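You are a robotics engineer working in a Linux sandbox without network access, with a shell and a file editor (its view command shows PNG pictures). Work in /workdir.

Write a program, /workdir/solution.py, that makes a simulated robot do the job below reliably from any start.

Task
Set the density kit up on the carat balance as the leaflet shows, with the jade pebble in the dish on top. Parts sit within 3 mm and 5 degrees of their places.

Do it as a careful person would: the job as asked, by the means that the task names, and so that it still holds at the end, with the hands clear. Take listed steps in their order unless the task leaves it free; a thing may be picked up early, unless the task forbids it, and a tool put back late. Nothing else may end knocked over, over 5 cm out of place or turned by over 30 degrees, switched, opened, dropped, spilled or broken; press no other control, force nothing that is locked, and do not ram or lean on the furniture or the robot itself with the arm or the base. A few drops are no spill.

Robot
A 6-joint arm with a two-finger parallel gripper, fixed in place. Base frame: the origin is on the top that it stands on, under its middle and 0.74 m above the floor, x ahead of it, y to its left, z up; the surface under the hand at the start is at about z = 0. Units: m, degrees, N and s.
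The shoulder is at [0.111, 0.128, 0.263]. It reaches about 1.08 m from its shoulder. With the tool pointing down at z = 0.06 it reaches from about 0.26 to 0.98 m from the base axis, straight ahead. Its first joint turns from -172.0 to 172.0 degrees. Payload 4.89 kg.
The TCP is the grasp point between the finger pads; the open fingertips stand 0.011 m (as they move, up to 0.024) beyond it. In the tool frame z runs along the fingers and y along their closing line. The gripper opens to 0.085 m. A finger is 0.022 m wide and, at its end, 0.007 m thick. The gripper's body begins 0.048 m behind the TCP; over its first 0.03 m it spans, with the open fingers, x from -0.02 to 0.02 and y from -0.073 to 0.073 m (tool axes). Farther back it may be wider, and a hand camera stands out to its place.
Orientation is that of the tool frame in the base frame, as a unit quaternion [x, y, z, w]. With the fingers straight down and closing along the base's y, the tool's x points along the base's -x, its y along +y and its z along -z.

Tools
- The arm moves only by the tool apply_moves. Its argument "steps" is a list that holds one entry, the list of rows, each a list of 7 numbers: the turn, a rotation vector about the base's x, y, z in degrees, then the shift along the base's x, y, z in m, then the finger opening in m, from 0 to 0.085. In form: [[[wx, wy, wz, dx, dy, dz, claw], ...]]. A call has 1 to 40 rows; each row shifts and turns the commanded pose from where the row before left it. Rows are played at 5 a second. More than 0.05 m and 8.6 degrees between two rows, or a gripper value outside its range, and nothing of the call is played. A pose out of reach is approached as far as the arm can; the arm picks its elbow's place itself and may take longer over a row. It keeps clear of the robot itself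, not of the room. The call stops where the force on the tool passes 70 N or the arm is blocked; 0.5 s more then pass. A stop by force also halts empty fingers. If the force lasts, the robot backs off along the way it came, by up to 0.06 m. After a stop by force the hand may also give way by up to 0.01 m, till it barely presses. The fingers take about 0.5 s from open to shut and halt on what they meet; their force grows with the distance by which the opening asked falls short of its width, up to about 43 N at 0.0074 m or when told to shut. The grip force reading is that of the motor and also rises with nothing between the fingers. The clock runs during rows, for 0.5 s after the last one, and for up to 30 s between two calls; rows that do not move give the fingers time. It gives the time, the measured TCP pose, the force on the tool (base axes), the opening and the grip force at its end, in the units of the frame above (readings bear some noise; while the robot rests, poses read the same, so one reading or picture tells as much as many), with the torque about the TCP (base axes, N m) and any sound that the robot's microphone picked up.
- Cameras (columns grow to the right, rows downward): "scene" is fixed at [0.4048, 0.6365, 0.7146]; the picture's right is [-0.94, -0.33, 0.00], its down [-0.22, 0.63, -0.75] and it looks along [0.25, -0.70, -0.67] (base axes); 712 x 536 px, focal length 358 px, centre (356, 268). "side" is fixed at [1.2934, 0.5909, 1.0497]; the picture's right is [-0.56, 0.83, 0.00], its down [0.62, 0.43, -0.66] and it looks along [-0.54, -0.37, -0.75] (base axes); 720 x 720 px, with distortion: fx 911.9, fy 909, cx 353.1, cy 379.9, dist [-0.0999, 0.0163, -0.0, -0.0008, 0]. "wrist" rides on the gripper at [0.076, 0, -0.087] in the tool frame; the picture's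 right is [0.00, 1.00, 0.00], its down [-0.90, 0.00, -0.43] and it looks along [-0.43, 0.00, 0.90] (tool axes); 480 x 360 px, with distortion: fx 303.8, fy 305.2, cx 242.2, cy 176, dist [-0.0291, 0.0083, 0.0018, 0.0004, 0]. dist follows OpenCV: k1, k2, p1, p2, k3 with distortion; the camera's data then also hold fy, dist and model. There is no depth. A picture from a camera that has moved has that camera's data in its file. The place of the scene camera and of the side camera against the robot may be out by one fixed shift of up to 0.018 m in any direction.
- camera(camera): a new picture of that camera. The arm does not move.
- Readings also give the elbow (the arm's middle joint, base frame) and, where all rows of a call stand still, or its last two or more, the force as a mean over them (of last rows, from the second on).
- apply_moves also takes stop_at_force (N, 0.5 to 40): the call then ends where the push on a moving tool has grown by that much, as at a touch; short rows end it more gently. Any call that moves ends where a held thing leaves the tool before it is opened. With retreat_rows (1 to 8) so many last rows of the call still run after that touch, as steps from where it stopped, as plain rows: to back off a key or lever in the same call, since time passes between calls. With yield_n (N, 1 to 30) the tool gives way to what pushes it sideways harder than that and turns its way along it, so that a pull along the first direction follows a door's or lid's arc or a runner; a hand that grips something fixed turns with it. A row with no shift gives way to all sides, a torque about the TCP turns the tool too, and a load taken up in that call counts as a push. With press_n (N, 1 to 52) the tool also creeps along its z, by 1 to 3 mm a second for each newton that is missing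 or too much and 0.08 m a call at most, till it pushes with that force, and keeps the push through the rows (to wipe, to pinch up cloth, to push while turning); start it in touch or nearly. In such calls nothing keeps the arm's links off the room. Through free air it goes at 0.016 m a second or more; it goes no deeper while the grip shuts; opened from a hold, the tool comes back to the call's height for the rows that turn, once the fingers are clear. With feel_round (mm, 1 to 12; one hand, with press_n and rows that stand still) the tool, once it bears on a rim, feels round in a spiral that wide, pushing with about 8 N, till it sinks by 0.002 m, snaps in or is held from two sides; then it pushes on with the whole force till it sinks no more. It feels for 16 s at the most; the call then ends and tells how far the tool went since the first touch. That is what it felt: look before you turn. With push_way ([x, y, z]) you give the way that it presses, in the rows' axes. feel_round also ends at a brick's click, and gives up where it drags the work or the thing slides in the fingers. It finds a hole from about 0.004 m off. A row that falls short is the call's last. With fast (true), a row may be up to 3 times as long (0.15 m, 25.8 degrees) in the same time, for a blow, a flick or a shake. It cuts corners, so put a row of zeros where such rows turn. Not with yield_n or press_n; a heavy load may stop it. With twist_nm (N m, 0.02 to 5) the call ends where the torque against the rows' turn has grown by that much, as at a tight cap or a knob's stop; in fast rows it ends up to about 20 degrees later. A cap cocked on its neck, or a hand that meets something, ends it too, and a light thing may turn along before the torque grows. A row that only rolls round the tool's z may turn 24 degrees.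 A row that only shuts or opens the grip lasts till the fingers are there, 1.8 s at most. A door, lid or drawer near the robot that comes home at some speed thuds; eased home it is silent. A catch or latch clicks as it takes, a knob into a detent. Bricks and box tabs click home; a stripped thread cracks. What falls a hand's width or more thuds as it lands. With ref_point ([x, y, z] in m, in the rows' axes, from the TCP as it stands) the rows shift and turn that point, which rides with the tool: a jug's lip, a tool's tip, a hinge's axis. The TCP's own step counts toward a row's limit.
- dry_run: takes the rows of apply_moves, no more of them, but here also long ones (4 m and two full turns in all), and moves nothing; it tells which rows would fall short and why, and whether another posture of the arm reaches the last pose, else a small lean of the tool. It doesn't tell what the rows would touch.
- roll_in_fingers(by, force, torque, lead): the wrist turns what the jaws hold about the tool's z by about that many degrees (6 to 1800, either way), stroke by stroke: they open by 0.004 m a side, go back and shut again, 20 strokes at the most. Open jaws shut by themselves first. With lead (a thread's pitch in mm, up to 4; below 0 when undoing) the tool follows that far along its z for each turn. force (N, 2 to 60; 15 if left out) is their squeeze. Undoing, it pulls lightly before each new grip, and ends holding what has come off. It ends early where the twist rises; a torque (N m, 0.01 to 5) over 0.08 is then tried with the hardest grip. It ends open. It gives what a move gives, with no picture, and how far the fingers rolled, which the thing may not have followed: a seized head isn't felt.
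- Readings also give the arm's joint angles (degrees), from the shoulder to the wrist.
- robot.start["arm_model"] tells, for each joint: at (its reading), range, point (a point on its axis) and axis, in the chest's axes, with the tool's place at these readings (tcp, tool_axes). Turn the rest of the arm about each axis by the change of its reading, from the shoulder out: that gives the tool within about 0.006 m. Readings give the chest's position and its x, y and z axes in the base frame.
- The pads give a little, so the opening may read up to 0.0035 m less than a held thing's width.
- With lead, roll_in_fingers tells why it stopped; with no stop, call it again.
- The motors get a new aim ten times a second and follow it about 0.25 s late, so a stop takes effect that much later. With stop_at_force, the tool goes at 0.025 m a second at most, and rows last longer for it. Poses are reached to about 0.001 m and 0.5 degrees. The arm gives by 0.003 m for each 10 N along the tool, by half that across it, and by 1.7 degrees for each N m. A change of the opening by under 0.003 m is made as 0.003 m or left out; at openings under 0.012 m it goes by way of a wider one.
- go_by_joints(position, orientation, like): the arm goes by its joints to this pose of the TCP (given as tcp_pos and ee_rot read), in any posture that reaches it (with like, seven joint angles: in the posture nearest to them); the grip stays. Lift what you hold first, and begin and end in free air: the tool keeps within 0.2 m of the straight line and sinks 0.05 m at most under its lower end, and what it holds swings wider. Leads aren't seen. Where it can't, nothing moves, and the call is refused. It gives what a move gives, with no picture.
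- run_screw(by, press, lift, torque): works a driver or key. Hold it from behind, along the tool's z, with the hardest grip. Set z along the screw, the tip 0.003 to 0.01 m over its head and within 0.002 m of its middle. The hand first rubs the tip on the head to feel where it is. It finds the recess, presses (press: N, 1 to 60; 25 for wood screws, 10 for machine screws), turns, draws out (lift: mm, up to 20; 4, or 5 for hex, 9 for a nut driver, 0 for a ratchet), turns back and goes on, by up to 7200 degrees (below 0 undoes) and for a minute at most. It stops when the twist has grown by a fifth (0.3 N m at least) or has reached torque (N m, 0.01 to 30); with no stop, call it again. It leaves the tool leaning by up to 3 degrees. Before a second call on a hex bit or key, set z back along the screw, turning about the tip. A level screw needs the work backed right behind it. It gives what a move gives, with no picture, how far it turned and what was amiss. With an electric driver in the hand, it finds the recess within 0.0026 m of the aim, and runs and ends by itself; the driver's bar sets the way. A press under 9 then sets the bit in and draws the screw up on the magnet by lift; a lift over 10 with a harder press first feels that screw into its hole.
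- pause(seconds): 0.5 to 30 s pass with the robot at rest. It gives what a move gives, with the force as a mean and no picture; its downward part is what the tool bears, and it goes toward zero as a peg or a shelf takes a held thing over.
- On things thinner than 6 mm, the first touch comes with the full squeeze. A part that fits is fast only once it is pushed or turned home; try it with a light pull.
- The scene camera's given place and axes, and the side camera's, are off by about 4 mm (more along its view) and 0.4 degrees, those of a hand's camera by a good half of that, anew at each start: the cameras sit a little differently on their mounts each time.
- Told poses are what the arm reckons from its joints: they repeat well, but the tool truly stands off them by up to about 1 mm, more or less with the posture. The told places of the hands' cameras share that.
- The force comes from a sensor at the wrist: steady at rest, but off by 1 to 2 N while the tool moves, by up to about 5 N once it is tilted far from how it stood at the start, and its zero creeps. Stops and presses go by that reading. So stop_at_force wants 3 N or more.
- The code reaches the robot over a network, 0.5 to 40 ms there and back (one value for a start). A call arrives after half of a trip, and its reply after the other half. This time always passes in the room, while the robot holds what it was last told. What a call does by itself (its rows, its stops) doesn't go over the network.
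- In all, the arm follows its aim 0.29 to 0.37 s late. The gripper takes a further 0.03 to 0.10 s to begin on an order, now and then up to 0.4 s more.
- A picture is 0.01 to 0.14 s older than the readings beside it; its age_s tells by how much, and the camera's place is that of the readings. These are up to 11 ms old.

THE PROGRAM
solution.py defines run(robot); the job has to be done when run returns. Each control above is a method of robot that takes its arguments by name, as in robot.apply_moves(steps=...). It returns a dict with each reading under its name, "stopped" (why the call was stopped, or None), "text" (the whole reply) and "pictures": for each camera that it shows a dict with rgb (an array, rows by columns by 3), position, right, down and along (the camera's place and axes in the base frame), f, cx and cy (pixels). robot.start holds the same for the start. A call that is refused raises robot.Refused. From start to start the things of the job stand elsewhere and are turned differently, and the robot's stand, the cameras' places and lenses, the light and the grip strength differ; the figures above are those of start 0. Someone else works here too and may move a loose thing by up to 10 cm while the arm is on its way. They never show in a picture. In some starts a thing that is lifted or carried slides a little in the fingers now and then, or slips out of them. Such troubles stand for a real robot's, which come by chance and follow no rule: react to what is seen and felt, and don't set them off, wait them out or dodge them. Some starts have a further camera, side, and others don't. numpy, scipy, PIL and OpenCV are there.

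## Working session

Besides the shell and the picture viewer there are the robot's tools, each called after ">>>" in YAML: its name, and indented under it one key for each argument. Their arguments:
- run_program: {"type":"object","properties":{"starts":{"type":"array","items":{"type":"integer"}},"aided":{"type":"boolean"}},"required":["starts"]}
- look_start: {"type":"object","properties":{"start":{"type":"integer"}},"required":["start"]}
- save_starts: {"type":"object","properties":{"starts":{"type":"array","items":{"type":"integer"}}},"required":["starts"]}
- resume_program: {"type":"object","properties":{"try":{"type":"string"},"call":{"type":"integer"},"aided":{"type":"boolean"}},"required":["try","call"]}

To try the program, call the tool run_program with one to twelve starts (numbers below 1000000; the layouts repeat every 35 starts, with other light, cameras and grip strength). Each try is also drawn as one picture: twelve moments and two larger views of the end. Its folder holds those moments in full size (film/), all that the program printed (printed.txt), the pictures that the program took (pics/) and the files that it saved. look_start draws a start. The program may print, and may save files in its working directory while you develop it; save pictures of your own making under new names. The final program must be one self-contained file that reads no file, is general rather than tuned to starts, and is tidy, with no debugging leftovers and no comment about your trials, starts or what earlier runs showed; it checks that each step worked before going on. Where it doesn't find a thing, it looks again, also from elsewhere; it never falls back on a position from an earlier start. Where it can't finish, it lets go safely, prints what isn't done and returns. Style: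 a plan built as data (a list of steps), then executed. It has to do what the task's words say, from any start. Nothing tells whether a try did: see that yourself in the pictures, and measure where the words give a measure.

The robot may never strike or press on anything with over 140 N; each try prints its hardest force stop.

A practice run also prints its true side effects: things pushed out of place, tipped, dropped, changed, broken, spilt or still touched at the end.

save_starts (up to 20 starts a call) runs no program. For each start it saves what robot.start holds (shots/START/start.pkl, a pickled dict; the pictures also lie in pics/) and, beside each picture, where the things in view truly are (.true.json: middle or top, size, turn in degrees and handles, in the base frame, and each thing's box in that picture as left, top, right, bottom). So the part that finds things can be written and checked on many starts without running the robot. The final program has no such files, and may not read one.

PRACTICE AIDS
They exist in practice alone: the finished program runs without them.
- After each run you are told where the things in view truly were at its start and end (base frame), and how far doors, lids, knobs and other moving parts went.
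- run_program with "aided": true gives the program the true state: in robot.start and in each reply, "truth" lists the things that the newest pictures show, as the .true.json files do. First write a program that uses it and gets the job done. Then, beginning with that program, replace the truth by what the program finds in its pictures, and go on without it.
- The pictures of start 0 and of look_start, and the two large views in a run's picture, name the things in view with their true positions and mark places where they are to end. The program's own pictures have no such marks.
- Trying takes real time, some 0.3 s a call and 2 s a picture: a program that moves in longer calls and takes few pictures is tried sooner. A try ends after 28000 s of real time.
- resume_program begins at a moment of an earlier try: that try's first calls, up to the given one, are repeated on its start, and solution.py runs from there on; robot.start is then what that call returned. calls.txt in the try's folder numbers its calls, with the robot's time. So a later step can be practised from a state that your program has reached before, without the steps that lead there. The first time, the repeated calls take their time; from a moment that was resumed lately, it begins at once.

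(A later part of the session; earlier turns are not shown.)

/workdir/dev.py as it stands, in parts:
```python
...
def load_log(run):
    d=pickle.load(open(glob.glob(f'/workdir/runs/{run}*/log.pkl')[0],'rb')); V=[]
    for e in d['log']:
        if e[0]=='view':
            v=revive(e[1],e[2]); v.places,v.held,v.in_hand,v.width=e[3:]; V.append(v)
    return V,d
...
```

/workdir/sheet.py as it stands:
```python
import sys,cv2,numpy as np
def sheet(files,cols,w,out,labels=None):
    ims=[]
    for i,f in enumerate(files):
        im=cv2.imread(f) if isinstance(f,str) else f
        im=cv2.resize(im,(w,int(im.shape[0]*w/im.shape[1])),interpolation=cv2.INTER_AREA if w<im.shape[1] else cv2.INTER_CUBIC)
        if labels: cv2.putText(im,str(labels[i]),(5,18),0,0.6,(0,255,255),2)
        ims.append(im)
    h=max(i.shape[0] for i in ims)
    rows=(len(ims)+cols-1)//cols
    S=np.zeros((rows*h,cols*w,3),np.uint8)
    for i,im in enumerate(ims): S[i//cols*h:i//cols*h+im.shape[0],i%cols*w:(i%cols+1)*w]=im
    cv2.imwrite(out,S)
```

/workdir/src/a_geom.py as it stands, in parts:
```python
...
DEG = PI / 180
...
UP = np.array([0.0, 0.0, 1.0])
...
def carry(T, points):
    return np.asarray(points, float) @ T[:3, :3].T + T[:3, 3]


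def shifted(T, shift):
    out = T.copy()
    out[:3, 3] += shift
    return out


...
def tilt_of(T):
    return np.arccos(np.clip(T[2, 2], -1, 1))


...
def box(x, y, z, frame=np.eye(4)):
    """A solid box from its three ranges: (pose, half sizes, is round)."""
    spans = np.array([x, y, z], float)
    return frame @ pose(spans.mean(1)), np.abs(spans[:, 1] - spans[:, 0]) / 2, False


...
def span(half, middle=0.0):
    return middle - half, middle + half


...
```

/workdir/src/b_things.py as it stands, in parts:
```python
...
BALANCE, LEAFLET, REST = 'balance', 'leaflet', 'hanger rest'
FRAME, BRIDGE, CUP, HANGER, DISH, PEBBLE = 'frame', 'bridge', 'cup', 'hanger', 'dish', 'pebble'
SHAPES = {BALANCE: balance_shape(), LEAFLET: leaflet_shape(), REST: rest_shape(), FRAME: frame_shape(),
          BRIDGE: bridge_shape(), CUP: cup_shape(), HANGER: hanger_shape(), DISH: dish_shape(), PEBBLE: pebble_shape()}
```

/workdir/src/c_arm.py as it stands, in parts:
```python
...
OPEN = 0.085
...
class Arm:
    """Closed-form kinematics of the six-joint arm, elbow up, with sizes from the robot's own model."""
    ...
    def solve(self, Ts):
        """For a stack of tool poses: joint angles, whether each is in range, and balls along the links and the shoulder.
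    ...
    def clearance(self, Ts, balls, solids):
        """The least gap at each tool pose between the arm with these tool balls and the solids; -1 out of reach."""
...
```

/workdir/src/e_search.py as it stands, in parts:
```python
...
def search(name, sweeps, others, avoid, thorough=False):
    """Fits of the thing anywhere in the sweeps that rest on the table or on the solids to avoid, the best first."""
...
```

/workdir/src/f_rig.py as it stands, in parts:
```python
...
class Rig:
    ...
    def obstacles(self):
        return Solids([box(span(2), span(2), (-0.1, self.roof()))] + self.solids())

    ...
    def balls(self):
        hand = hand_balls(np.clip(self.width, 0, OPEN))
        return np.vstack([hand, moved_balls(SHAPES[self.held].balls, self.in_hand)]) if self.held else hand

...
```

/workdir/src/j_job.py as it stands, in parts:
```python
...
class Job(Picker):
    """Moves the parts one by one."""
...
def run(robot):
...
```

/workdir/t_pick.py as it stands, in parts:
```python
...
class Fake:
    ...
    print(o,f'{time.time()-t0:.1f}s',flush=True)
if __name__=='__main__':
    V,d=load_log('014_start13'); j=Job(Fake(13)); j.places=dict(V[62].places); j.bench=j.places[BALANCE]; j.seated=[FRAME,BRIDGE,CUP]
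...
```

>>> run_program:
  starts: [25,26,29,31,32,33,34,12,22,42,9,19]

```text
start 25: the program ran to its end; ended at 264 s after 94 calls; force stops 0; side effects: none; picture: runs/028_start25/film.png
truly, at the start (base frame, m): weighing frame middle [0.025, -0.855, 0.072], turned 121.0 degrees; beaker bridge middle [0.173, -0.806, 0.018], turned 129.0 degrees; density cup middle [0.292, -0.726, 0.035], turned 58.0 degrees; basket hanger middle [0.233, -0.405, 0.053], turned 19.0 degrees; weighing dish middle [0.182, -0.412, 0.011], turned 15.0 degrees; jade pebble middle [0.31, -0.326, 0.008], turned 104.0 degrees; leaflet middle [-0.182, -0.539, 0.133], turned 85.0 degrees; carat balance middle [0.117, -0.6, 0.04], turned 90.0 degrees
truly, at the end (base frame, m): weighing frame middle [0.085, -0.6, 0.138], turned 90.0 degrees; beaker bridge middle [0.085, -0.6, 0.08], turned 90.0 degrees; density cup middle [0.292, -0.726, 0.035], turned 58.0 degrees; basket hanger middle [0.233, -0.405, 0.053], turned 19.0 degrees; weighing dish middle [0.182, -0.412, 0.011], turned 15.0 degrees; jade pebble middle [0.31, -0.326, 0.008], turned 104.0 degrees; carat balance middle [0.117, -0.6, 0.04], turned 90.0 degrees; leaflet middle [-0.182, -0.539, 0.133], turned 85.0 degrees; hanger rest middle [0.055, -0.38, 0.056], turned 90.0 degrees
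Stopped: the cup isn't to be seen.
Not done: put the cup into the bridge's ring.
Not done: put the hanger onto the frame's pins.
Not done: put the dish onto the hanger's pin.
Not done: put the pebble into the dish.

start 26: the program ran to its end; ended at 1377 s after 593 calls; force stops 0; side effects: none; picture: runs/028_start26/film.png
truly, at the start (base frame, m): weighing frame middle [0.706, -0.009, 0.072], turned -156.0 degrees; beaker bridge middle [0.848, 0.094, 0.018], turned -121.0 degrees; density cup middle [0.719, 0.237, 0.035], turned 115.0 degrees; basket hanger middle [0.222, 0.248, 0.053], turned 68.0 degrees; weighing dish middle [0.326, 0.177, 0.011], turned -129.0 degrees; jade pebble middle [0.247, 0.215, 0.008], turned -136.0 degrees; carat balance middle [0.5, 0.067, 0.04], turned 180.0 degrees; hanger rest middle [0.28, 0.005, 0.056], turned 180.0 degrees; leaflet middle [0.447, -0.222, 0.133], turned -170.0 degrees
truly, at the end (base frame, m): weighing frame middle [0.5, 0.035, 0.138], turned -180.0 degrees; beaker bridge middle [0.499, 0.035, 0.08], turned -180.0 degrees; density cup middle [0.499, 0.035, 0.128], turned 88.0 degrees; basket hanger middle [0.499, 0.035, 0.162], turned 0.0 degrees; weighing dish middle [0.499, 0.035, 0.218], turned -120.0 degrees; jade pebble middle [0.499, 0.034, 0.228], turned -176.0 degrees; carat balance middle [0.5, 0.067, 0.04], turned -180.0 degrees; hanger rest middle [0.28, 0.005, 0.056], turned 180.0 degrees; leaflet middle [0.448, -0.225, 0.133], turned -171.0 degrees
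the arm stopped short of its aim (stopped in row 9: the held thing left the tool; the commanded pose is now the measured one); trying again
[28|81] event bridge slipped [0.848 0.094 0.094]
the bridge can't be seen in the same place any more; trying again
the arm stopped short of its aim (stopped in row 7: the held thing left the tool; the commanded pose is now the measured one); trying again
[51|142] event bridge slipped [0.72  0.048 0.177]
[62|166] event bridge at [  0. -37.  10.] w0.0576 o0.084 lean 30 cost 3.4 regrasp 90
no free way was found for the arm; trying again
[82|233] event bridge not in: 0.0005 0.0044 0.2
[84|242] event bridge not in: 0.0012 0.0041 0.4
the arm stopped short of its aim (stopped in row 8: the held thing left the tool; the commanded pose is now the measured one); trying again
[117|347] event dish slipped [0.326 0.177 0.08 ]
[128|371] event dish at [ 13.  -3. -13.] w0.026 o0.052 lean 60 cost 6.3 regrasp 75
no free way was found for the arm; trying again
[135|389] event dish at [ -8.  -5. -16.] w0.026 o0.052 lean 45 cost 3.7 regrasp 75
The density kit is set up, with the pebble in the dish.

start 29: the program ran to its end; ended at 844 s after 387 calls; force stops 0; side effects: none; picture: runs/028_start29/film.png
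truly, at the start (base frame, m): weighing frame middle [0.83, 0.015, 0.072], turned -175.0 degrees; beaker bridge middle [0.784, 0.202, 0.018], turned -89.0 degrees; density cup middle [0.93, 0.223, 0.035], turned 168.0 degrees; basket hanger middle [0.364, 0.158, 0.053], turned 148.0 degrees; weighing dish middle [0.339, 0.292, 0.011], turned -110.0 degrees; jade pebble middle [0.289, 0.193, 0.008], turned -159.0 degrees; carat balance middle [0.6, 0.117, 0.04], turned 180.0 degrees; leaflet middle [0.723, -0.184, 0.133], turned -168.0 degrees; hanger rest middle [0.38, 0.055, 0.056], turned 180.0 degrees
truly, at the end (base frame, m): weighing frame middle [0.6, 0.085, 0.138], turned -179.0 degrees; beaker bridge middle [0.6, 0.085, 0.08], turned 0.0 degrees; density cup middle [0.6, 0.085, 0.128], turned 158.0 degrees; basket hanger middle [0.6, 0.085, 0.162], turned -179.0 degrees; weighing dish middle [0.601, 0.085, 0.218], turned -141.0 degrees; jade pebble middle [0.597, 0.084, 0.228], turned -123.0 degrees; carat balance middle [0.6, 0.117, 0.04], turned -180.0 degrees; hanger rest middle [0.38, 0.055, 0.056], turned 180.0 degrees; leaflet middle [0.723, -0.184, 0.133], turned -168.0 degrees
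the arm stopped short of its aim (stopped in row 7: the held thing left the tool; the commanded pose is now the measured one); trying again
[17|44] event frame slipped [0.721 0.048 0.119]
the cup can't be seen in the same place any more; trying again
The density kit is set up, with the pebble in the dish.

start 31: the program ran to its end; ended at 1142 s after 507 calls; force stops 0; side effects: none; picture: runs/028_start31/film.png
truly, at the start (base frame, m): weighing frame middle [0.111, -0.784, 0.072], turned 68.0 degrees; beaker bridge middle [0.282, -0.818, 0.018], turned -118.0 degrees; density cup middle [-0.015, -0.784, 0.035], turned -171.0 degrees; basket hanger middle [0.335, -0.382, 0.053], turned 57.0 degrees; weighing dish middle [0.298, -0.225, 0.011], turned 93.0 degrees; jade pebble middle [0.195, -0.294, 0.008], turned 122.0 degrees
truly, at the end (base frame, m): weighing frame middle [0.135, -0.55, 0.138], turned 90.0 degrees; beaker bridge middle [0.134, -0.55, 0.08], turned -90.0 degrees; density cup middle [0.134, -0.55, 0.128], turned -171.0 degrees; basket hanger middle [0.135, -0.55, 0.162], turned 90.0 degrees; weighing dish middle [0.289, -0.237, 0.011], turned 58.0 degrees; jade pebble middle [0.195, -0.294, 0.008], turned 122.0 degrees; carat balance middle [0.167, -0.55, 0.04], turned 90.0 degrees; hanger rest middle [0.104, -0.33, 0.056], turned 90.0 degrees; leaflet middle [-0.152, -0.447, 0.133], turned 86.0 degrees
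the arm stopped short of its aim (stopped in row 5: the held thing left the tool; the commanded pose is now the measured one); trying again
[17|45] event frame slipped [ 0.118 -0.711  0.122]
no free way was found for the arm; trying again
the cup can't be seen in the same place any more; trying again
the arm stopped short of its aim (stopped in row 7: the held thing left the tool; the commanded pose is now the measured one); trying again
[95|281] event dish slipped [ 0.298 -0.224  0.075]
[106|305] event dish at [ -8.  -5. -16.] w0.026 o0.052 lean 45 cost 3.7 regrasp 75
the arm stopped short of its aim (stopped in row 7: the held thing left the tool; the commanded pose is now the measured one); trying again
[123|362] event dish slipped [ 0.294 -0.241  0.071]
[134|386] event dish at [ -8.  -5. -16.] w0.026 o0.052 lean 45 cost 3.7 regrasp 75
the arm stopped short of its aim (stopped in row 8: the held thing left the tool; the commanded pose is now the measured one); trying again
[152|446] event dish slipped [ 0.288 -0.309  0.22 ]
[163|469] event dish at [ -9.  -2. -16.] w0.026 o0.052 lean 45 cost 3.7 regrasp 75
the arm stopped short of its aim (None); trying again
[171|491] event dish at [ -9.  -2. -16.] w0.026 o0.052 lean 45 cost 3.7 regrasp 75
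the arm stopped short of its aim (None); trying again
Stopped: the dish doesn't get onto its seat.
Not done: put the dish onto the hanger's pin.
Not done: put the pebble into the dish.

start 32: the program ran to its end; ended at 560 s after 258 calls; force stops 0; side effects: none; picture: runs/028_start32/film.png
truly, at the start (base frame, m): weighing frame middle [0.474, -0.124, 0.072], turned -45.0 degrees; beaker bridge middle [0.37, -0.182, 0.018], turned -156.0 degrees; density cup middle [0.288, -0.288, 0.035], turned -68.0 degrees; basket hanger middle [0.57, -0.627, 0.053], turned -54.0 degrees; weighing dish middle [0.735, -0.403, 0.011], turned 124.0 degrees; jade pebble middle [0.638, -0.563, 0.008], turned -23.0 degrees; glove box middle [0.343, 0.301, 0.03], turned -41.0 degrees; leaflet middle [0.667, -0.08, 0.133], turned -43.0 degrees
truly, at the end (base frame, m): weighing frame middle [0.506, -0.343, 0.138], turned -45.0 degrees; beaker bridge middle [0.506, -0.343, 0.08], turned 135.0 degrees; density cup middle [0.506, -0.343, 0.128], turned -45.0 degrees; basket hanger middle [0.506, -0.344, 0.162], turned -45.0 degrees; weighing dish middle [0.506, -0.344, 0.218], turned 103.0 degrees; jade pebble middle [0.506, -0.345, 0.228], turned -17.0 degrees; carat balance middle [0.483, -0.366, 0.04], turned -45.0 degrees; leaflet middle [0.667, -0.08, 0.133], turned -43.0 degrees; hanger rest middle [0.682, -0.477, 0.056], turned -45.0 degrees
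The density kit is set up, with the pebble in the dish.

start 33: the program ran to its end; ended at 631 s after 285 calls; force stops 0; side effects: none; picture: runs/028_start33/film.png
truly, at the start (base frame, m): weighing frame middle [0.842, 0.167, 0.072], turned -168.0 degrees; beaker bridge middle [0.866, -0.036, 0.018], turned 156.0 degrees; density cup middle [0.768, 0.032, 0.035], turned 137.0 degrees; basket hanger middle [0.383, 0.262, 0.053], turned 153.0 degrees; weighing dish middle [0.466, 0.3, 0.011], turned -123.0 degrees; jade pebble middle [0.328, 0.145, 0.008], turned -147.0 degrees; carat balance middle [0.6, 0.117, 0.04], turned 180.0 degrees; hanger rest middle [0.38, 0.055, 0.056], turned 180.0 degrees
truly, at the end (base frame, m): weighing frame middle [0.6, 0.085, 0.138], turned -180.0 degrees; beaker bridge middle [0.6, 0.085, 0.08], turned -180.0 degrees; density cup middle [0.601, 0.085, 0.128], turned 133.0 degrees; basket hanger middle [0.599, 0.084, 0.162], turned -180.0 degrees; weighing dish middle [0.6, 0.085, 0.218], turned -153.0 degrees; jade pebble middle [0.6, 0.083, 0.228], turned -161.0 degrees; carat balance middle [0.6, 0.117, 0.04], turned 180.0 degrees; leaflet middle [0.548, -0.215, 0.133], turned -176.0 degrees; hanger rest middle [0.38, 0.055, 0.056], turned 180.0 degrees
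The density kit is set up, with the pebble in the dish.

start 34: the program ran to its end; ended at 596 s after 282 calls; force stops 0; side effects: none; picture: runs/028_start34/film.png
truly, at the start (base frame, m): weighing frame middle [-0.007, -0.798, 0.072], turned 93.0 degrees; beaker bridge middle [0.229, -0.858, 0.018], turned -148.0 degrees; density cup middle [0.089, -0.841, 0.035], turned -24.0 degrees; basket hanger middle [0.178, -0.301, 0.053], turned -64.0 degrees; weighing dish middle [0.196, -0.404, 0.011], turned 85.0 degrees; jade pebble middle [0.167, -0.265, 0.008], turned 148.0 degrees
truly, at the end (base frame, m): weighing frame middle [0.085, -0.6, 0.138], turned 90.0 degrees; beaker bridge middle [0.085, -0.6, 0.08], turned -90.0 degrees; density cup middle [0.084, -0.6, 0.128], turned -28.0 degrees; basket hanger middle [0.085, -0.6, 0.162], turned -90.0 degrees; weighing dish middle [0.084, -0.6, 0.218], turned 76.0 degrees; jade pebble middle [0.084, -0.6, 0.228], turned 177.0 degrees; carat balance middle [0.117, -0.6, 0.04], turned 90.0 degrees; leaflet middle [-0.18, -0.529, 0.133], turned 92.0 degrees; hanger rest middle [0.055, -0.38, 0.056], turned 90.0 degrees
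no free way was found for the arm; trying again
The density kit is set up, with the pebble in the dish.

start 12: the program ran to its end; ended at 818 s after 298 calls; force stops 0; side effects: none; picture: runs/028_start12/film.png
truly, at the start (base frame, m): weighing frame middle [0.731, -0.031, 0.072], turned -159.0 degrees; beaker bridge middle [0.762, 0.095, 0.018], turned 157.0 degrees; density cup middle [0.885, 0.146, 0.035], turned -91.0 degrees; basket hanger middle [0.261, 0.113, 0.053], turned -104.0 degrees; weighing dish middle [0.539, 0.202, 0.011], turned 95.0 degrees; jade pebble middle [0.203, 0.145, 0.008], turned -116.0 degrees; leaflet middle [0.672, -0.28, 0.133], turned -174.0 degrees; carat balance middle [0.55, 0.017, 0.04], turned 180.0 degrees; hanger rest middle [0.337, 0.071, 0.056], turned -147.0 degrees; sample bag middle [0.105, -0.337, 0.01], turned 174.0 degrees
truly, at the end (base frame, m): weighing frame middle [0.549, -0.015, 0.138], turned -180.0 degrees; beaker bridge middle [0.55, -0.015, 0.08], turned -180.0 degrees; density cup middle [0.78, 0.02, -0.714], turned -86.0 degrees; basket hanger middle [0.261, 0.113, 0.053], turned -104.0 degrees; weighing dish middle [0.539, 0.202, 0.011], turned 95.0 degrees; jade pebble middle [0.203, 0.145, 0.008], turned -116.0 degrees; carat balance middle [0.55, 0.017, 0.04], turned -180.0 degrees; hanger rest middle [0.337, 0.071, 0.056], turned -147.0 degrees; leaflet middle [0.672, -0.28, 0.133], turned -174.0 degrees
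the cup can't be seen in the same place any more; trying again
the arm stopped short of its aim (stopped in row 12: the held thing left the tool; the commanded pose is now the measured one); trying again
[52|144] event cup slipped [0.708 0.054 0.236]
[91|223] event cup at [ 0.  8. 58.] w0.051 o0.077 lean 1 cost 0.0 regrasp 90
the cup can't be seen in the same place any more; trying again
[106|256] event cup at [-5.  8. 15.] w0.05 o0.076 lean 28 cost 6.6 regrasp 90
no free way was found for the arm; trying again
[112|271] event cup at [-5.  8. 14.] w0.05 o0.076 lean 28 cost 6.6 regrasp 90
no free way was found for the arm; trying again
[118|286] event cup at [-5.  8. 15.] w0.05 o0.076 lean 28 cost 6.7 regrasp 90
no free way was found for the arm; trying again
Stopped: the cup doesn't get onto its seat.
Not done: put the cup into the bridge's ring.
Not done: put the hanger onto the frame's pins.
Not done: put the dish onto the hanger's pin.
Not done: put the pebble into the dish.

start 22: the program ran to its end; ended at 406 s after 132 calls; force stops 0; side effects: dk bridge on the floor; picture: runs/028_start22/film.png
truly, at the start (base frame, m): weighing frame middle [0.745, -0.014, 0.072], turned -165.0 degrees; beaker bridge middle [0.699, 0.169, 0.018], turned 173.0 degrees; density cup middle [0.873, 0.045, 0.035], turned 67.0 degrees; basket hanger middle [0.312, 0.107, 0.053], turned 48.0 degrees; weighing dish middle [0.485, 0.245, 0.011], turned -152.0 degrees; jade pebble middle [0.223, 0.239, 0.008], turned -161.0 degrees; carat balance middle [0.5, 0.067, 0.04], turned 180.0 degrees
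truly, at the end (base frame, m): weighing frame middle [0.5, 0.035, 0.138], turned 180.0 degrees; beaker bridge middle [0.987, 0.276, -0.722], turned -45.0 degrees; density cup middle [0.873, 0.045, 0.035], turned 67.0 degrees; basket hanger middle [0.312, 0.107, 0.053], turned 48.0 degrees; weighing dish middle [0.485, 0.245, 0.011], turned -152.0 degrees; jade pebble middle [0.223, 0.239, 0.008], turned -161.0 degrees; hanger rest middle [0.28, 0.005, 0.056], turned 180.0 degrees; leaflet middle [0.503, -0.264, 0.133], turned -176.0 degrees; sample bag middle [0.055, -0.287, 0.01], turned 174.0 degrees; carat balance middle [0.5, 0.067, 0.04], turned 180.0 degrees
the arm stopped short of its aim (stopped in row 7: the held thing left the tool; the commanded pose is now the measured one); trying again
[29|79] event bridge slipped [0.684 0.156 0.235]
Stopped: the bridge isn't to be seen.
Not done: put the bridge into the two slots.
Not done: put the cup into the bridge's ring.
Not done: put the hanger onto the frame's pins.
Not done: put the dish onto the hanger's pin.
Not done: put the pebble into the dish.

start 42: the program ran to its end; ended at 655 s after 304 calls; force stops 0; side effects: none; picture: runs/028_start42/film.png
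truly, at the start (base frame, m): weighing frame middle [0.637, -0.544, 0.072], turned 139.0 degrees; beaker bridge middle [0.572, -0.61, 0.018], turned -155.0 degrees; density cup middle [0.739, -0.451, 0.035], turned 156.0 degrees; basket hanger middle [0.238, -0.15, 0.053], turned 42.0 degrees; weighing dish middle [0.647, -0.225, 0.011], turned 11.0 degrees; jade pebble middle [0.241, -0.085, 0.008], turned -161.0 degrees; leaflet middle [0.253, -0.505, 0.133], turned 124.0 degrees; hanger rest middle [0.285, -0.232, 0.056], turned 168.0 degrees; carat balance middle [0.507, -0.341, 0.04], turned 135.0 degrees
truly, at the end (base frame, m): weighing frame middle [0.485, -0.364, 0.138], turned 135.0 degrees; beaker bridge middle [0.484, -0.364, 0.08], turned -45.0 degrees; density cup middle [0.484, -0.364, 0.128], turned 137.0 degrees; basket hanger middle [0.485, -0.364, 0.162], turned 135.0 degrees; weighing dish middle [0.485, -0.364, 0.218], turned -21.0 degrees; jade pebble middle [0.486, -0.364, 0.228], turned 172.0 degrees; carat balance middle [0.507, -0.341, 0.04], turned 135.0 degrees; leaflet middle [0.253, -0.505, 0.133], turned 124.0 degrees; hanger rest middle [0.285, -0.232, 0.056], turned 168.0 degrees
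no free way was found for the arm; trying again
The density kit is set up, with the pebble in the dish.

start 9: the program ran to its end; ended at 678 s after 302 calls; force stops 0; side effects: none; picture: runs/028_start9/film.png
truly, at the start (base frame, m): weighing frame middle [0.785, 0.002, 0.072], turned 179.0 degrees; beaker bridge middle [0.99, 0.166, 0.018], turned 47.0 degrees; density cup middle [0.729, 0.199, 0.035], turned -19.0 degrees; basket hanger middle [0.508, 0.233, 0.053], turned 171.0 degrees; weighing dish middle [0.362, 0.128, 0.011], turned 96.0 degrees; jade pebble middle [0.275, 0.118, 0.008], turned -177.0 degrees; carat balance middle [0.55, 0.067, 0.04], turned 180.0 degrees
truly, at the end (base frame, m): weighing frame middle [0.55, 0.035, 0.138], turned -180.0 degrees; beaker bridge middle [0.55, 0.035, 0.08], turned 0.0 degrees; density cup middle [0.551, 0.035, 0.128], turned -41.0 degrees; basket hanger middle [0.55, 0.035, 0.162], turned -180.0 degrees; weighing dish middle [0.55, 0.035, 0.218], turned 83.0 degrees; jade pebble middle [0.55, 0.034, 0.228], turned -178.0 degrees; carat balance middle [0.55, 0.068, 0.04], turned -180.0 degrees; hanger rest middle [0.33, 0.005, 0.056], turned 180.0 degrees; leaflet middle [0.466, -0.218, 0.133], turned 168.0 degrees
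The density kit is set up, with the pebble in the dish.

start 19: the program ran to its end; ended at 936 s after 403 calls; force stops 0; side effects: none; picture: runs/028_start19/film.png
truly, at the start (base frame, m): weighing frame middle [0.722, -0.136, 0.072], turned -172.0 degrees; beaker bridge middle [0.717, 0.038, 0.018], turned -93.0 degrees; density cup middle [0.705, -0.052, 0.035], turned -78.0 degrees; basket hanger middle [0.453, 0.131, 0.053], turned 177.0 degrees; weighing dish middle [0.335, 0.08, 0.011], turned -173.0 degrees; jade pebble middle [0.181, 0.038, 0.008], turned 172.0 degrees; carat balance middle [0.5, -0.033, 0.04], turned 180.0 degrees; hanger rest middle [0.28, -0.095, 0.056], turned 180.0 degrees; leaflet middle [0.633, -0.362, 0.133], turned -180.0 degrees
truly, at the end (base frame, m): weighing frame middle [0.5, -0.065, 0.138], turned 180.0 degrees; beaker bridge middle [0.5, -0.065, 0.08], turned -180.0 degrees; density cup middle [0.5, -0.064, 0.128], turned -36.0 degrees; basket hanger middle [0.5, -0.065, 0.162], turned 180.0 degrees; weighing dish middle [0.501, -0.065, 0.218], turned -180.0 degrees; jade pebble middle [0.503, -0.062, 0.228], turned 142.0 degrees; carat balance middle [0.5, -0.032, 0.04], turned -180.0 degrees; hanger rest middle [0.28, -0.095, 0.056], turned 180.0 degrees
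[33|91] event bridge not in: 0.0006 0.0040 0.2
the arm stopped short of its aim (stopped in row 12: the held thing left the tool; the commanded pose is now the measured one); trying again
[42|125] event cup slipped [ 0.703 -0.051  0.135]
[53|151] event cup at [ 0.  6. 63.] w0.051 o0.077 lean 45 cost 3.2 regrasp 0
the arm stopped short of its aim (stopped in row 8: the held thing left the tool; the commanded pose is now the measured one); trying again
[55|165] event cup slipped [ 0.722 -0.003  0.106]
[66|189] event cup at [-0.  6. 63.] w0.051 o0.077 lean 45 cost 3.2 regrasp 0
[80|236] event cup felt open=True 0.0011
The density kit is set up, with the pebble in the dish.
```

```bash
cd /workdir; cat > t_slips.py <<'E'
from dev import *
import re
for r in sorted(glob.glob('runs/02[178]_*/log.pkl')+glob.glob('runs/0[3-9]*/log.pkl')):
    if len(sys.argv)>1 and not re.search(sys.argv[1],r): continue
    d=pickle.load(open(r,'rb')); L=d['log']; last=None
    for i,e in enumerate(L):
        if e[0]=='note' and 'slipped' in e[1]:
            name=e[1].split()[2]; p=np.array([float(a) for a in re.search(r'slipped \[([^\]]*)\]',e[1]).group(1).split()])
            o=f'{r.split("/")[1][:3]} {r.split("start")[1][:-8]:3} {name:6} at {p}'
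            for f in L[i:]:
                if f[0]=='note' and f'locate {name}' in f[1] and float(f[1].split()[3][1:])>.5:
                    T=f[2]; o+=f' -> moved {np.linalg.norm(carry(T,SHAPES[name].middle)[:2]-p[:2])*1000:.0f} tilt {tilt_of(T)/DEG:.0f}'; break
            print(o)
E
python t_slips.py; grep -h "gone" runs/02[178]*/notes.txt | cut -c1-70 | head -30; tail -12 runs/028_start25/notes.txt; grep seek runs/028_start25/notes.txt | head -12
```

```text
021 38  frame  at [ 0.717 -0.11   0.121]
021 47  cup    at [0.677 0.012 0.235]
027 12  bridge at [ 0.756 -0.058  0.189] -> moved 60 tilt 0
027 12  bridge at [ 0.775 -0.115  0.067] -> moved 4 tilt 0
027 12  cup    at [0.884 0.147 0.136] -> moved 115 tilt 90
027 22  bridge at [0.619 0.166 0.24 ] -> moved 65 tilt 180
027 22  hanger at [0.501 0.035 0.18 ]
027 23  frame  at [0.137 0.354 0.136] -> moved 1 tilt 0
028 12  cup    at [0.708 0.054 0.236] -> moved 682 tilt 86
028 19  cup    at [ 0.703 -0.051  0.135] -> moved 87 tilt 89
028 19  cup    at [ 0.722 -0.003  0.106] -> moved 56 tilt 89
028 22  bridge at [0.684 0.156 0.235]
028 26  bridge at [0.848 0.094 0.094] -> moved 19 tilt 0
028 26  bridge at [0.72  0.048 0.177] -> moved 52 tilt 180
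028 26  dish   at [0.326 0.177 0.08 ] -> moved 52 tilt 179
028 29  frame  at [0.721 0.048 0.119] -> moved 48 tilt 0
028 31  frame  at [ 0.118 -0.711  0.122] -> moved 37 tilt 0
028 31  dish   at [ 0.298 -0.224  0.075] -> moved 77 tilt 180
028 31  dish   at [ 0.294 -0.241  0.071] -> moved 66 tilt 180
028 31  dish   at [ 0.288 -0.309  0.22 ] -> moved 72 tilt 180
[32|83] in hand? bridge s0.68 n0.4 c0.6 d[0.3 0.  0. ] r[-0.2  0.9 -0.1]
[32|83] target balance s0.56 n0.2 c1.0 d[-0.2 -0.3 -0. ] r[-0.  -0.   0.2]
[32|85] aligned bridge d[ 0.  -0.2  9.5] r[-0.1 -0.3  0.1] F[-0.08, 0.11, -0.94] None
[32|86] lowered bridge d[-0.  -0.3  0.8] r[-0.1 -0.1  0.1] F[0.7, 0.1, 1.2] stopped in row 19:
[33|87] in hand bridge s0.70 n0.4 c0.6 d[-0.  -0.   0.2] r[-0.1  0.8 -0. ]
[33|87] in hand? bridge s0.71 n0.4 c0.6 d[-0.1  0.   0.2] r[-0.2  0.7 -0.1]
[33|91] seated bridge s0.00 n0.0 c0.3 [  85.  -599.9   61.7] y-89.8 t0.0 [0.4 0.  0.2]
[33|91] locate cup s0.00 n0.0 c1.0 d[0. 0. 0.] r[0. 0. 0.]
[33|91] seek cup s0.00 n0.0 c1.0 [  33.1 -464.5   -0.1] y-90.3 t0.0
[33|91] seek cup s0.00 n0.0 c1.0 [-242.1    1.9   -0.1] y-90.3 t0.0
[33|91] seek cup s0.00 n0.0 c1.0 [-242.1    1.9   -0.1] y-90.3 t0.0
[33|91] seek cup s0.00 n0.0 c1.0 [-242.1    1.9   -0.1] y-90.3 t0.0
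[8|19] seek leaflet s0.90 n2.1 c1.0 [ -86.7 -548.3    0.9] y-95.4 t0.0
[8|19] seek hanger rest s0.91 n2.5 c1.0 [  55.6 -379.8   -0.3] y-90.0 t0.0
[8|19] seek bridge s0.65 n3.7 c0.8 [ 172.6 -805.8   -0.2] y-51.2 t0.0
[8|19] seek hanger s0.81 n4.2 c0.9 [ 233.3 -404.6   -0.2] y18.6 t0.1
[8|19] seek frame s0.81 n3.7 c1.0 [  25.5 -854.3   -0.4] y-59.2 t0.0
[8|19] seek pebble s1.00 n1.5 c1.0 [ 309.3 -325.6    0.3] y98.2 t0.0
[8|19] seek dish s0.71 n2.7 c1.0 [ 182.3 -412.2   -0.1] y-89.5 t0.0
[8|19] seek cup s0.80 n5.8 c1.0 [ 292.  -725.9    0.3] y-88.2 t0.0
[33|91] seek cup s0.00 n0.0 c1.0 [  33.1 -464.5   -0.1] y-90.3 t0.0
[33|91] seek cup s0.00 n0.0 c1.0 [-242.1    1.9   -0.1] y-90.3 t0.0
[33|91] seek cup s0.00 n0.0 c1.0 [-242.1    1.9   -0.1] y-90.3 t0.0
[33|91] seek cup s0.00 n0.0 c1.0 [-242.1    1.9   -0.1] y-90.3 t0.0
```

```bash
cd /workdir && tail -9 runs/028_start25/moves.txt; cat > t_way.py <<'E'
from t_pick import *
import re
def state(run,view,tool=None):
    V,d=load_log(run); j=Job(Fake(int(run.split('start')[1])%35)); j.arm=Arm(d['start']); v=V[view]
    j.places=dict(v.places); j.bench=j.places[BALANCE]; j.room.append(box(span(2),(-1,-.41),(0,2),j.bench)); j.mount[:]=v.mount
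    j.tool=v.tool.copy(); j.held=v.held; j.in_hand=v.in_hand; j.width=v.width
    return j,V,d
if __name__=='__main__':
    j,V,d=state('028_start25',33); j.places[BRIDGE]=j.tool@j.in_hand; j.held=None; j.width=OPEN; j.seated=[FRAME,BRIDGE]
    for h in (0.05,0.08,0.1,.15):
        T=shifted(j.tool,UP*h); q,f,l,s=j.arm.solve(T[None]); print(h,(q/DEG).round(),f,j.arm.clearance([T],j.balls(),j.obstacles()),(j.arm.limits/DEG).round()[[0,3,5]].tolist())
E
python t_way.py; grep -B3 -A1 "trouble" runs/028_start{34,42}/notes.txt | cut -c1-150
```

```text
85 n4 d[-1.2 -0.1  0. ] r[0. 0. 0.] c0.0496 -> [  49.4 -600.3  106.1] w0.058 F[-0.2, 0.2, -1.0] None
86 n21 d[ 0.   0.  -9.5] r[0. 0. 0.] c0.0496 -> [  49.5 -600.4   97.6] w0.058 F[0.7, 0.1, 1.2] stopped in row 19: the force on the tool
88 n5 d[0. 0. 0.] r[0. 0. 0.] c0.0836 -> [  49.5 -600.4   97.6] w0.0844 F[0.2, -0.6, -0.2] None
89 n17 d[-0.6  0.1 40. ] r[0. 0. 0.] c0.0836 -> [  49.6 -600.2  138. ] w0.0844 F[-0.3, 0.4, -0.9] None
90 n6 d[ 0.   0.  14.6] r[0. 0. 0.] c0.0836 -> [  49.5 -600.2  152.2] w0.0844 F[0.0, 0.1, -0.4] None
91 n5 d[0. 0. 0.] r[0. 0. 0.] c0.0850 -> [  49.5 -600.2  152.2] w0.0844 F[-0.1, 0.0, -0.4] None
92 n4 d[0. 0. 0.] r[0. 0. 0.] c0.0850 -> [  49.5 -600.2  152.2] w0.0844 F[-0.4, 0.1, -0.4] None
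93 n10 d[  0.    0.  109.7] r[0. 0. 0.] c0.0850 -> [  49.1 -600.1  262.3] w0.0844 F[0.4, 0.2, -1.0] None
94 n5 d[0. 0. 0.] r[0. 0. 0.] c0.0850 -> [  49.1 -600.1  262.2] w0.0844 F[0.2, 0.3, -0.7] None
0.05 [[-104.   26.  104.  130.   89. -105.]] [ True] [0.00845751] [[-166.0, 166.0], [-60.0, 267.0], [-169.0, 169.0]]
0.08 [[-104.   24.  103.  126.   89. -105.]] [ True] [0.00778186] [[-166.0, 166.0], [-60.0, 267.0], [-169.0, 169.0]]
0.1 [[-104.   22.  102.  124.   89. -105.]] [ True] [0.00743639] [[-166.0, 166.0], [-60.0, 267.0], [-169.0, 169.0]]
0.15 [[-104.   19.   98.  117.   89. -105.]] [ True] [0.00987269] [[-166.0, 166.0], [-60.0, 267.0], [-169.0, 169.0]]
runs/028_start34/notes.txt-[80|235] aligned pebble d[ 0.1 -0.3  2.8] r[0.1 0.2 0.2] F[-0.43, 0.59, 0.32] None
runs/028_start34/notes.txt-[80|236] lowered pebble d[ 0.  -0.5 -0.4] r[0.1 0.2 0.2] F[-0.13, -0.71, -0.16] None
runs/028_start34/notes.txt-[84|247] seated pebble s1.00 n1.5 c1.0 [  84.6 -602.2  220.5] y165.3 t0.0 [2.8 1.2 0.3]
runs/028_start34/notes.txt:[84|247] trouble pebble 
runs/028_start34/notes.txt-[87|255] seated pebble s1.00 n1.5 c1.0 [  84.7 -602.3  220.6] y166.6 t0.0 [2.9 1.3 0.3]
--
runs/028_start42/notes.txt-[52|143] hover hanger s0.84 n0.4 c0.9 d[ 0.1 -0.6  0. ] r[ 0.  0. -0.]
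runs/028_start42/notes.txt-[52|147] gripped hanger w0.0179 claw0.0100 f18.0 F[1.1, -0.6, 0.1]
runs/028_start42/notes.txt-[53|150] in hand hanger s0.80 n0.3 c0.7 d[-0.2 -0.1  0. ] r[-0.  -0.1 -0. ]
runs/028_start42/notes.txt:[53|150] trouble hanger 
runs/028_start42/notes.txt-[54|153] in hand hanger s0.80 n0.3 c0.7 d[-0.2 -0.   0. ] r[-0. -0.  0.]
```

```bash
cd /workdir && grep -E "pebble" runs/028_start19/notes.txt | tail -8 | cut -c1-110; grep -E "pebble" runs/028_start29/notes.txt | tail -7| cut -c1-110; tail -8 runs/028_start31/notes.txt| cut -c1-130; tail -9 runs/028_start31/moves.txt; grep -E "(seek|locate|hover) cup" runs/028_start12/notes.txt | cut -c1-110
```

```text
[118|349] hover pebble s1.00 n0.5 c1.0 d[ 0.4 -0.1 -0. ] r[ 0.   0.  -0.7]
[118|353] gripped pebble w0.0224 claw0.0120 f20.4 F[-0.1, -0.2, 0.9]
[122|364] aligned pebble d[-0.2  0.4  2.5] r[ 0.2  0.1 -0.1] F[0.16, 0.09, 0.16] None
[122|365] lowered pebble d[-0.1  0.3  0.4] r[ 0.2  0.1 -0.1] F[0.29, -0.32, 0.18] None
[126|376] seated pebble s1.00 n1.5 c1.0 [508.6 -65.3 220.8] y130.1 t0.0 [8.2 0.8 0.3]
[127|379] hover pebble s1.00 n0.5 c1.0 d[ 0.4 -0.  -0. ] r[0.  0.  2.1]
[130|393] seated pebble s1.00 n1.5 c1.0 [502.  -62.5 221.3] y140.8 t0.0 [1.9 1.3 0.3]
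[134|401] seated pebble s1.00 n2.0 c1.0 [502.4 -62.2 221.3] y127.2 t0.0 [2.5 1.1 0.4]
[113|331] hover pebble s1.00 n0.5 c1.0 d[-0.1  0.3 -0. ] r[0.  0.  4.3]
[116|345] seated pebble s1.00 n1.5 c1.0 [597.   84.  219.2] y48.2 t0.0 [2.9 0.1 1. ]
[117|348] hover pebble s1.00 n0.5 c1.0 d[0.4 0.3 0. ] r[ 0.   0.  16.1]
[120|361] seated pebble s1.00 n1.5 c1.0 [597.   84.  219.6] y49.5 t0.0 [2.9 0.2 1. ]
[121|364] hover pebble s1.00 n0.5 c1.0 d[-0.2 -0.1  0. ] r[0.  0.  2.8]
[124|377] seated pebble s1.00 n1.5 c1.0 [596.9  83.9 219.1] y46.6 t0.0 [3.1 0.3 1. ]
[128|385] seated pebble s1.00 n2.0 c1.0 [596.9  84.3 220.8] y47.2 t0.0 [3.1 1.3 0.4]
[164|473] hover dish s0.86 n0.5 c1.0 d[-0.3 -2.   0.1] r[-0.4 -0.1  0. ]
[164|474] trouble dish 
[167|483] seated hanger s0.80 n2.0 c0.9 [ 134.5 -550.7  106.6] y89.9 t0.1 [0.7 0.9 0.3]
[171|491] locate dish s0.86 n2.6 c1.0 d[-0.2  0.  -0. ] r[-0.5  0.1  0.1]
[171|491] event dish at [ -9.  -2. -16.] w0.026 o0.052 lean 45 cost 3.7 regrasp 75
[172|495] hover dish s0.86 n0.5 c1.0 d[-0.1 -2.   0.1] r[-0.1 -0.1  0. ]
[172|496] trouble dish 
[175|505] seated hanger s0.83 n2.1 c0.9 [ 134.3 -550.4  107.4] y89.9 t0.2 [0.4 0.1 0.3]
496 n9 d[ -0.3   0.6 -87.9] r[-0.4 -0.1  0.5] c0.0520 -> [ 297.9 -201.   146.6] w0.0521 F[0.4, -2.4, 0.8] None
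497 n4 d[0. 0. 0.] r[0. 0. 0.] c0.0520 -> [ 297.9 -201.   146.6] w0.0521 F[0.2, -2.4, 0.9] None
498 n6 d[ 0.   0.  10.3] r[0. 0. 0.] c0.0520 -> [ 297.8 -201.3  156.6] w0.0521 F[0.1, -2.2, 0.2] None
499 n5 d[0. 0. 0.] r[0. 0. 0.] c0.0850 -> [ 297.8 -201.3  156.6] w0.0853 F[0.3, -2.3, 0.4] None
500 n17 d[-156.3 -347.1  154.1] r[ 34.6 -26.2 -46.6] c0.0850 -> [ 140.9 -548.5  310.7] w0.0853 F[0.7, -0.3, -0.2] None
502 n20 d[-14.1  -1.4   0. ] r[  0.4   0.3 119.8] c0.0850 -> [ 126.5 -549.7  310.7] w0.0853 F[0.4, -0.7, 0.1] None
504 n13 d[ 7.2 39.4 -6.8] r[-13.3  -7.9 -59.6] c0.0850 -> [ 133.8 -510.   303.3] w0.0853 F[0.1, -1.3, 0.2] None
506 n4 d[0. 0. 0.] r[0. 0. 0.] c0.0850 -> [ 133.8 -510.   303.3] w0.0853 F[-0.2, -1.4, 0.3] None
507 n5 d[0. 0. 0.] r[0. 0. 0.] c0.0850 -> [ 133.8 -510.   303.3] w0.0853 F[0.0, -1.1, -0.1] None
[8|18] seek cup s0.68 n5.4 c1.0 [884.8 145.9   1.7] y3.1 t0.2
[38|104] locate cup s0.79 n2.2 c1.0 d[ 0.1 -0.1 -0.4] r[-0.  -0.  -2.1]
[39|107] hover cup s0.83 n1.1 c1.0 d[ 0.1  0.2 -0. ] r[-0. -0. -0.]
[40|109] hover cup s0.09 n1.1 c1.0 d[ 2.7 -0.7 -0. ] r[0. 0. 0.]
[47|126] seek cup s0.75 n4.2 c1.0 [824.5 134.6   0.6] y2.1 t0.1
[49|130] locate cup s0.72 n2.2 c1.0 d[0.2 0.1 0.3] r[-0.   0.   0.5]
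[50|133] hover cup s0.80 n1.1 c1.0 d[-0.3 -0.2  0. ] r[-0.  0.  0.]
[51|135] hover cup s0.80 n1.1 c1.0 d[-0.2 -0.2  0. ] r[-0.   0.   0.1]
[59|159] seek cup s0.50 n1.6 c1.0 [903.7 304.4  49.2] y4.1 t122.8
[63|167] locate cup s0.20 n4.9 c1.0 d[ 1.4 -0.   4. ] r[-3.9  0.2 -1.9]
[67|175] locate cup s0.27 n4.7 c1.0 d[-4.   0.9  3.6] r[ 0.   1.3 -1.5]
[73|187] seek cup s0.65 n0.9 c1.0 [  66.9 -331.2   26. ] y80.5 t89.5
[77|195] locate cup s0.41 n4.6 c1.0 d[ 1.1 -2.6 13.7] r[ 1.   5.  -1.4]
[81|203] locate cup s0.33 n5.0 c1.0 d[-6.2 -1.  -9. ] r[ 7.3 -0.9 -2.1]
[87|215] seek cup s0.52 n3.4 c1.0 [ 124.5 -345.1   20.3] y173.2 t87.1
[91|223] locate cup s0.53 n4.3 c1.0 d[ 2.2  0.7 -0.3] r[ 1.5  0.3 -0. ]
[92|226] hover cup s0.31 n1.1 c1.0 d[-3.2 -0.8  0. ] r[ 0.1 -0.   1. ]
[99|242] seek cup s0.47 n4.4 c1.0 [  79.4 -331.3   25.2] y80.2 t89.5
[103|250] locate cup s0.42 n4.5 c1.0 d[-9.1  6.  12.1] r[ 1.5  8.8 -0.2]
[106|256] locate cup s0.50 n3.2 c1.0 d[  6.7  -2.2 -12.8] r[-0.6 -0.5 -3.4]
[112|271] locate cup s0.50 n3.3 c1.0 d[ 0.8 -0.2 -0.4] r[-1.9 -0.3  2. ]
[118|286] locate cup s0.50 n3.2 c1.0 d[-0.7  0.2 -2.3] r[ 2.9  0.6 -0.9]
```

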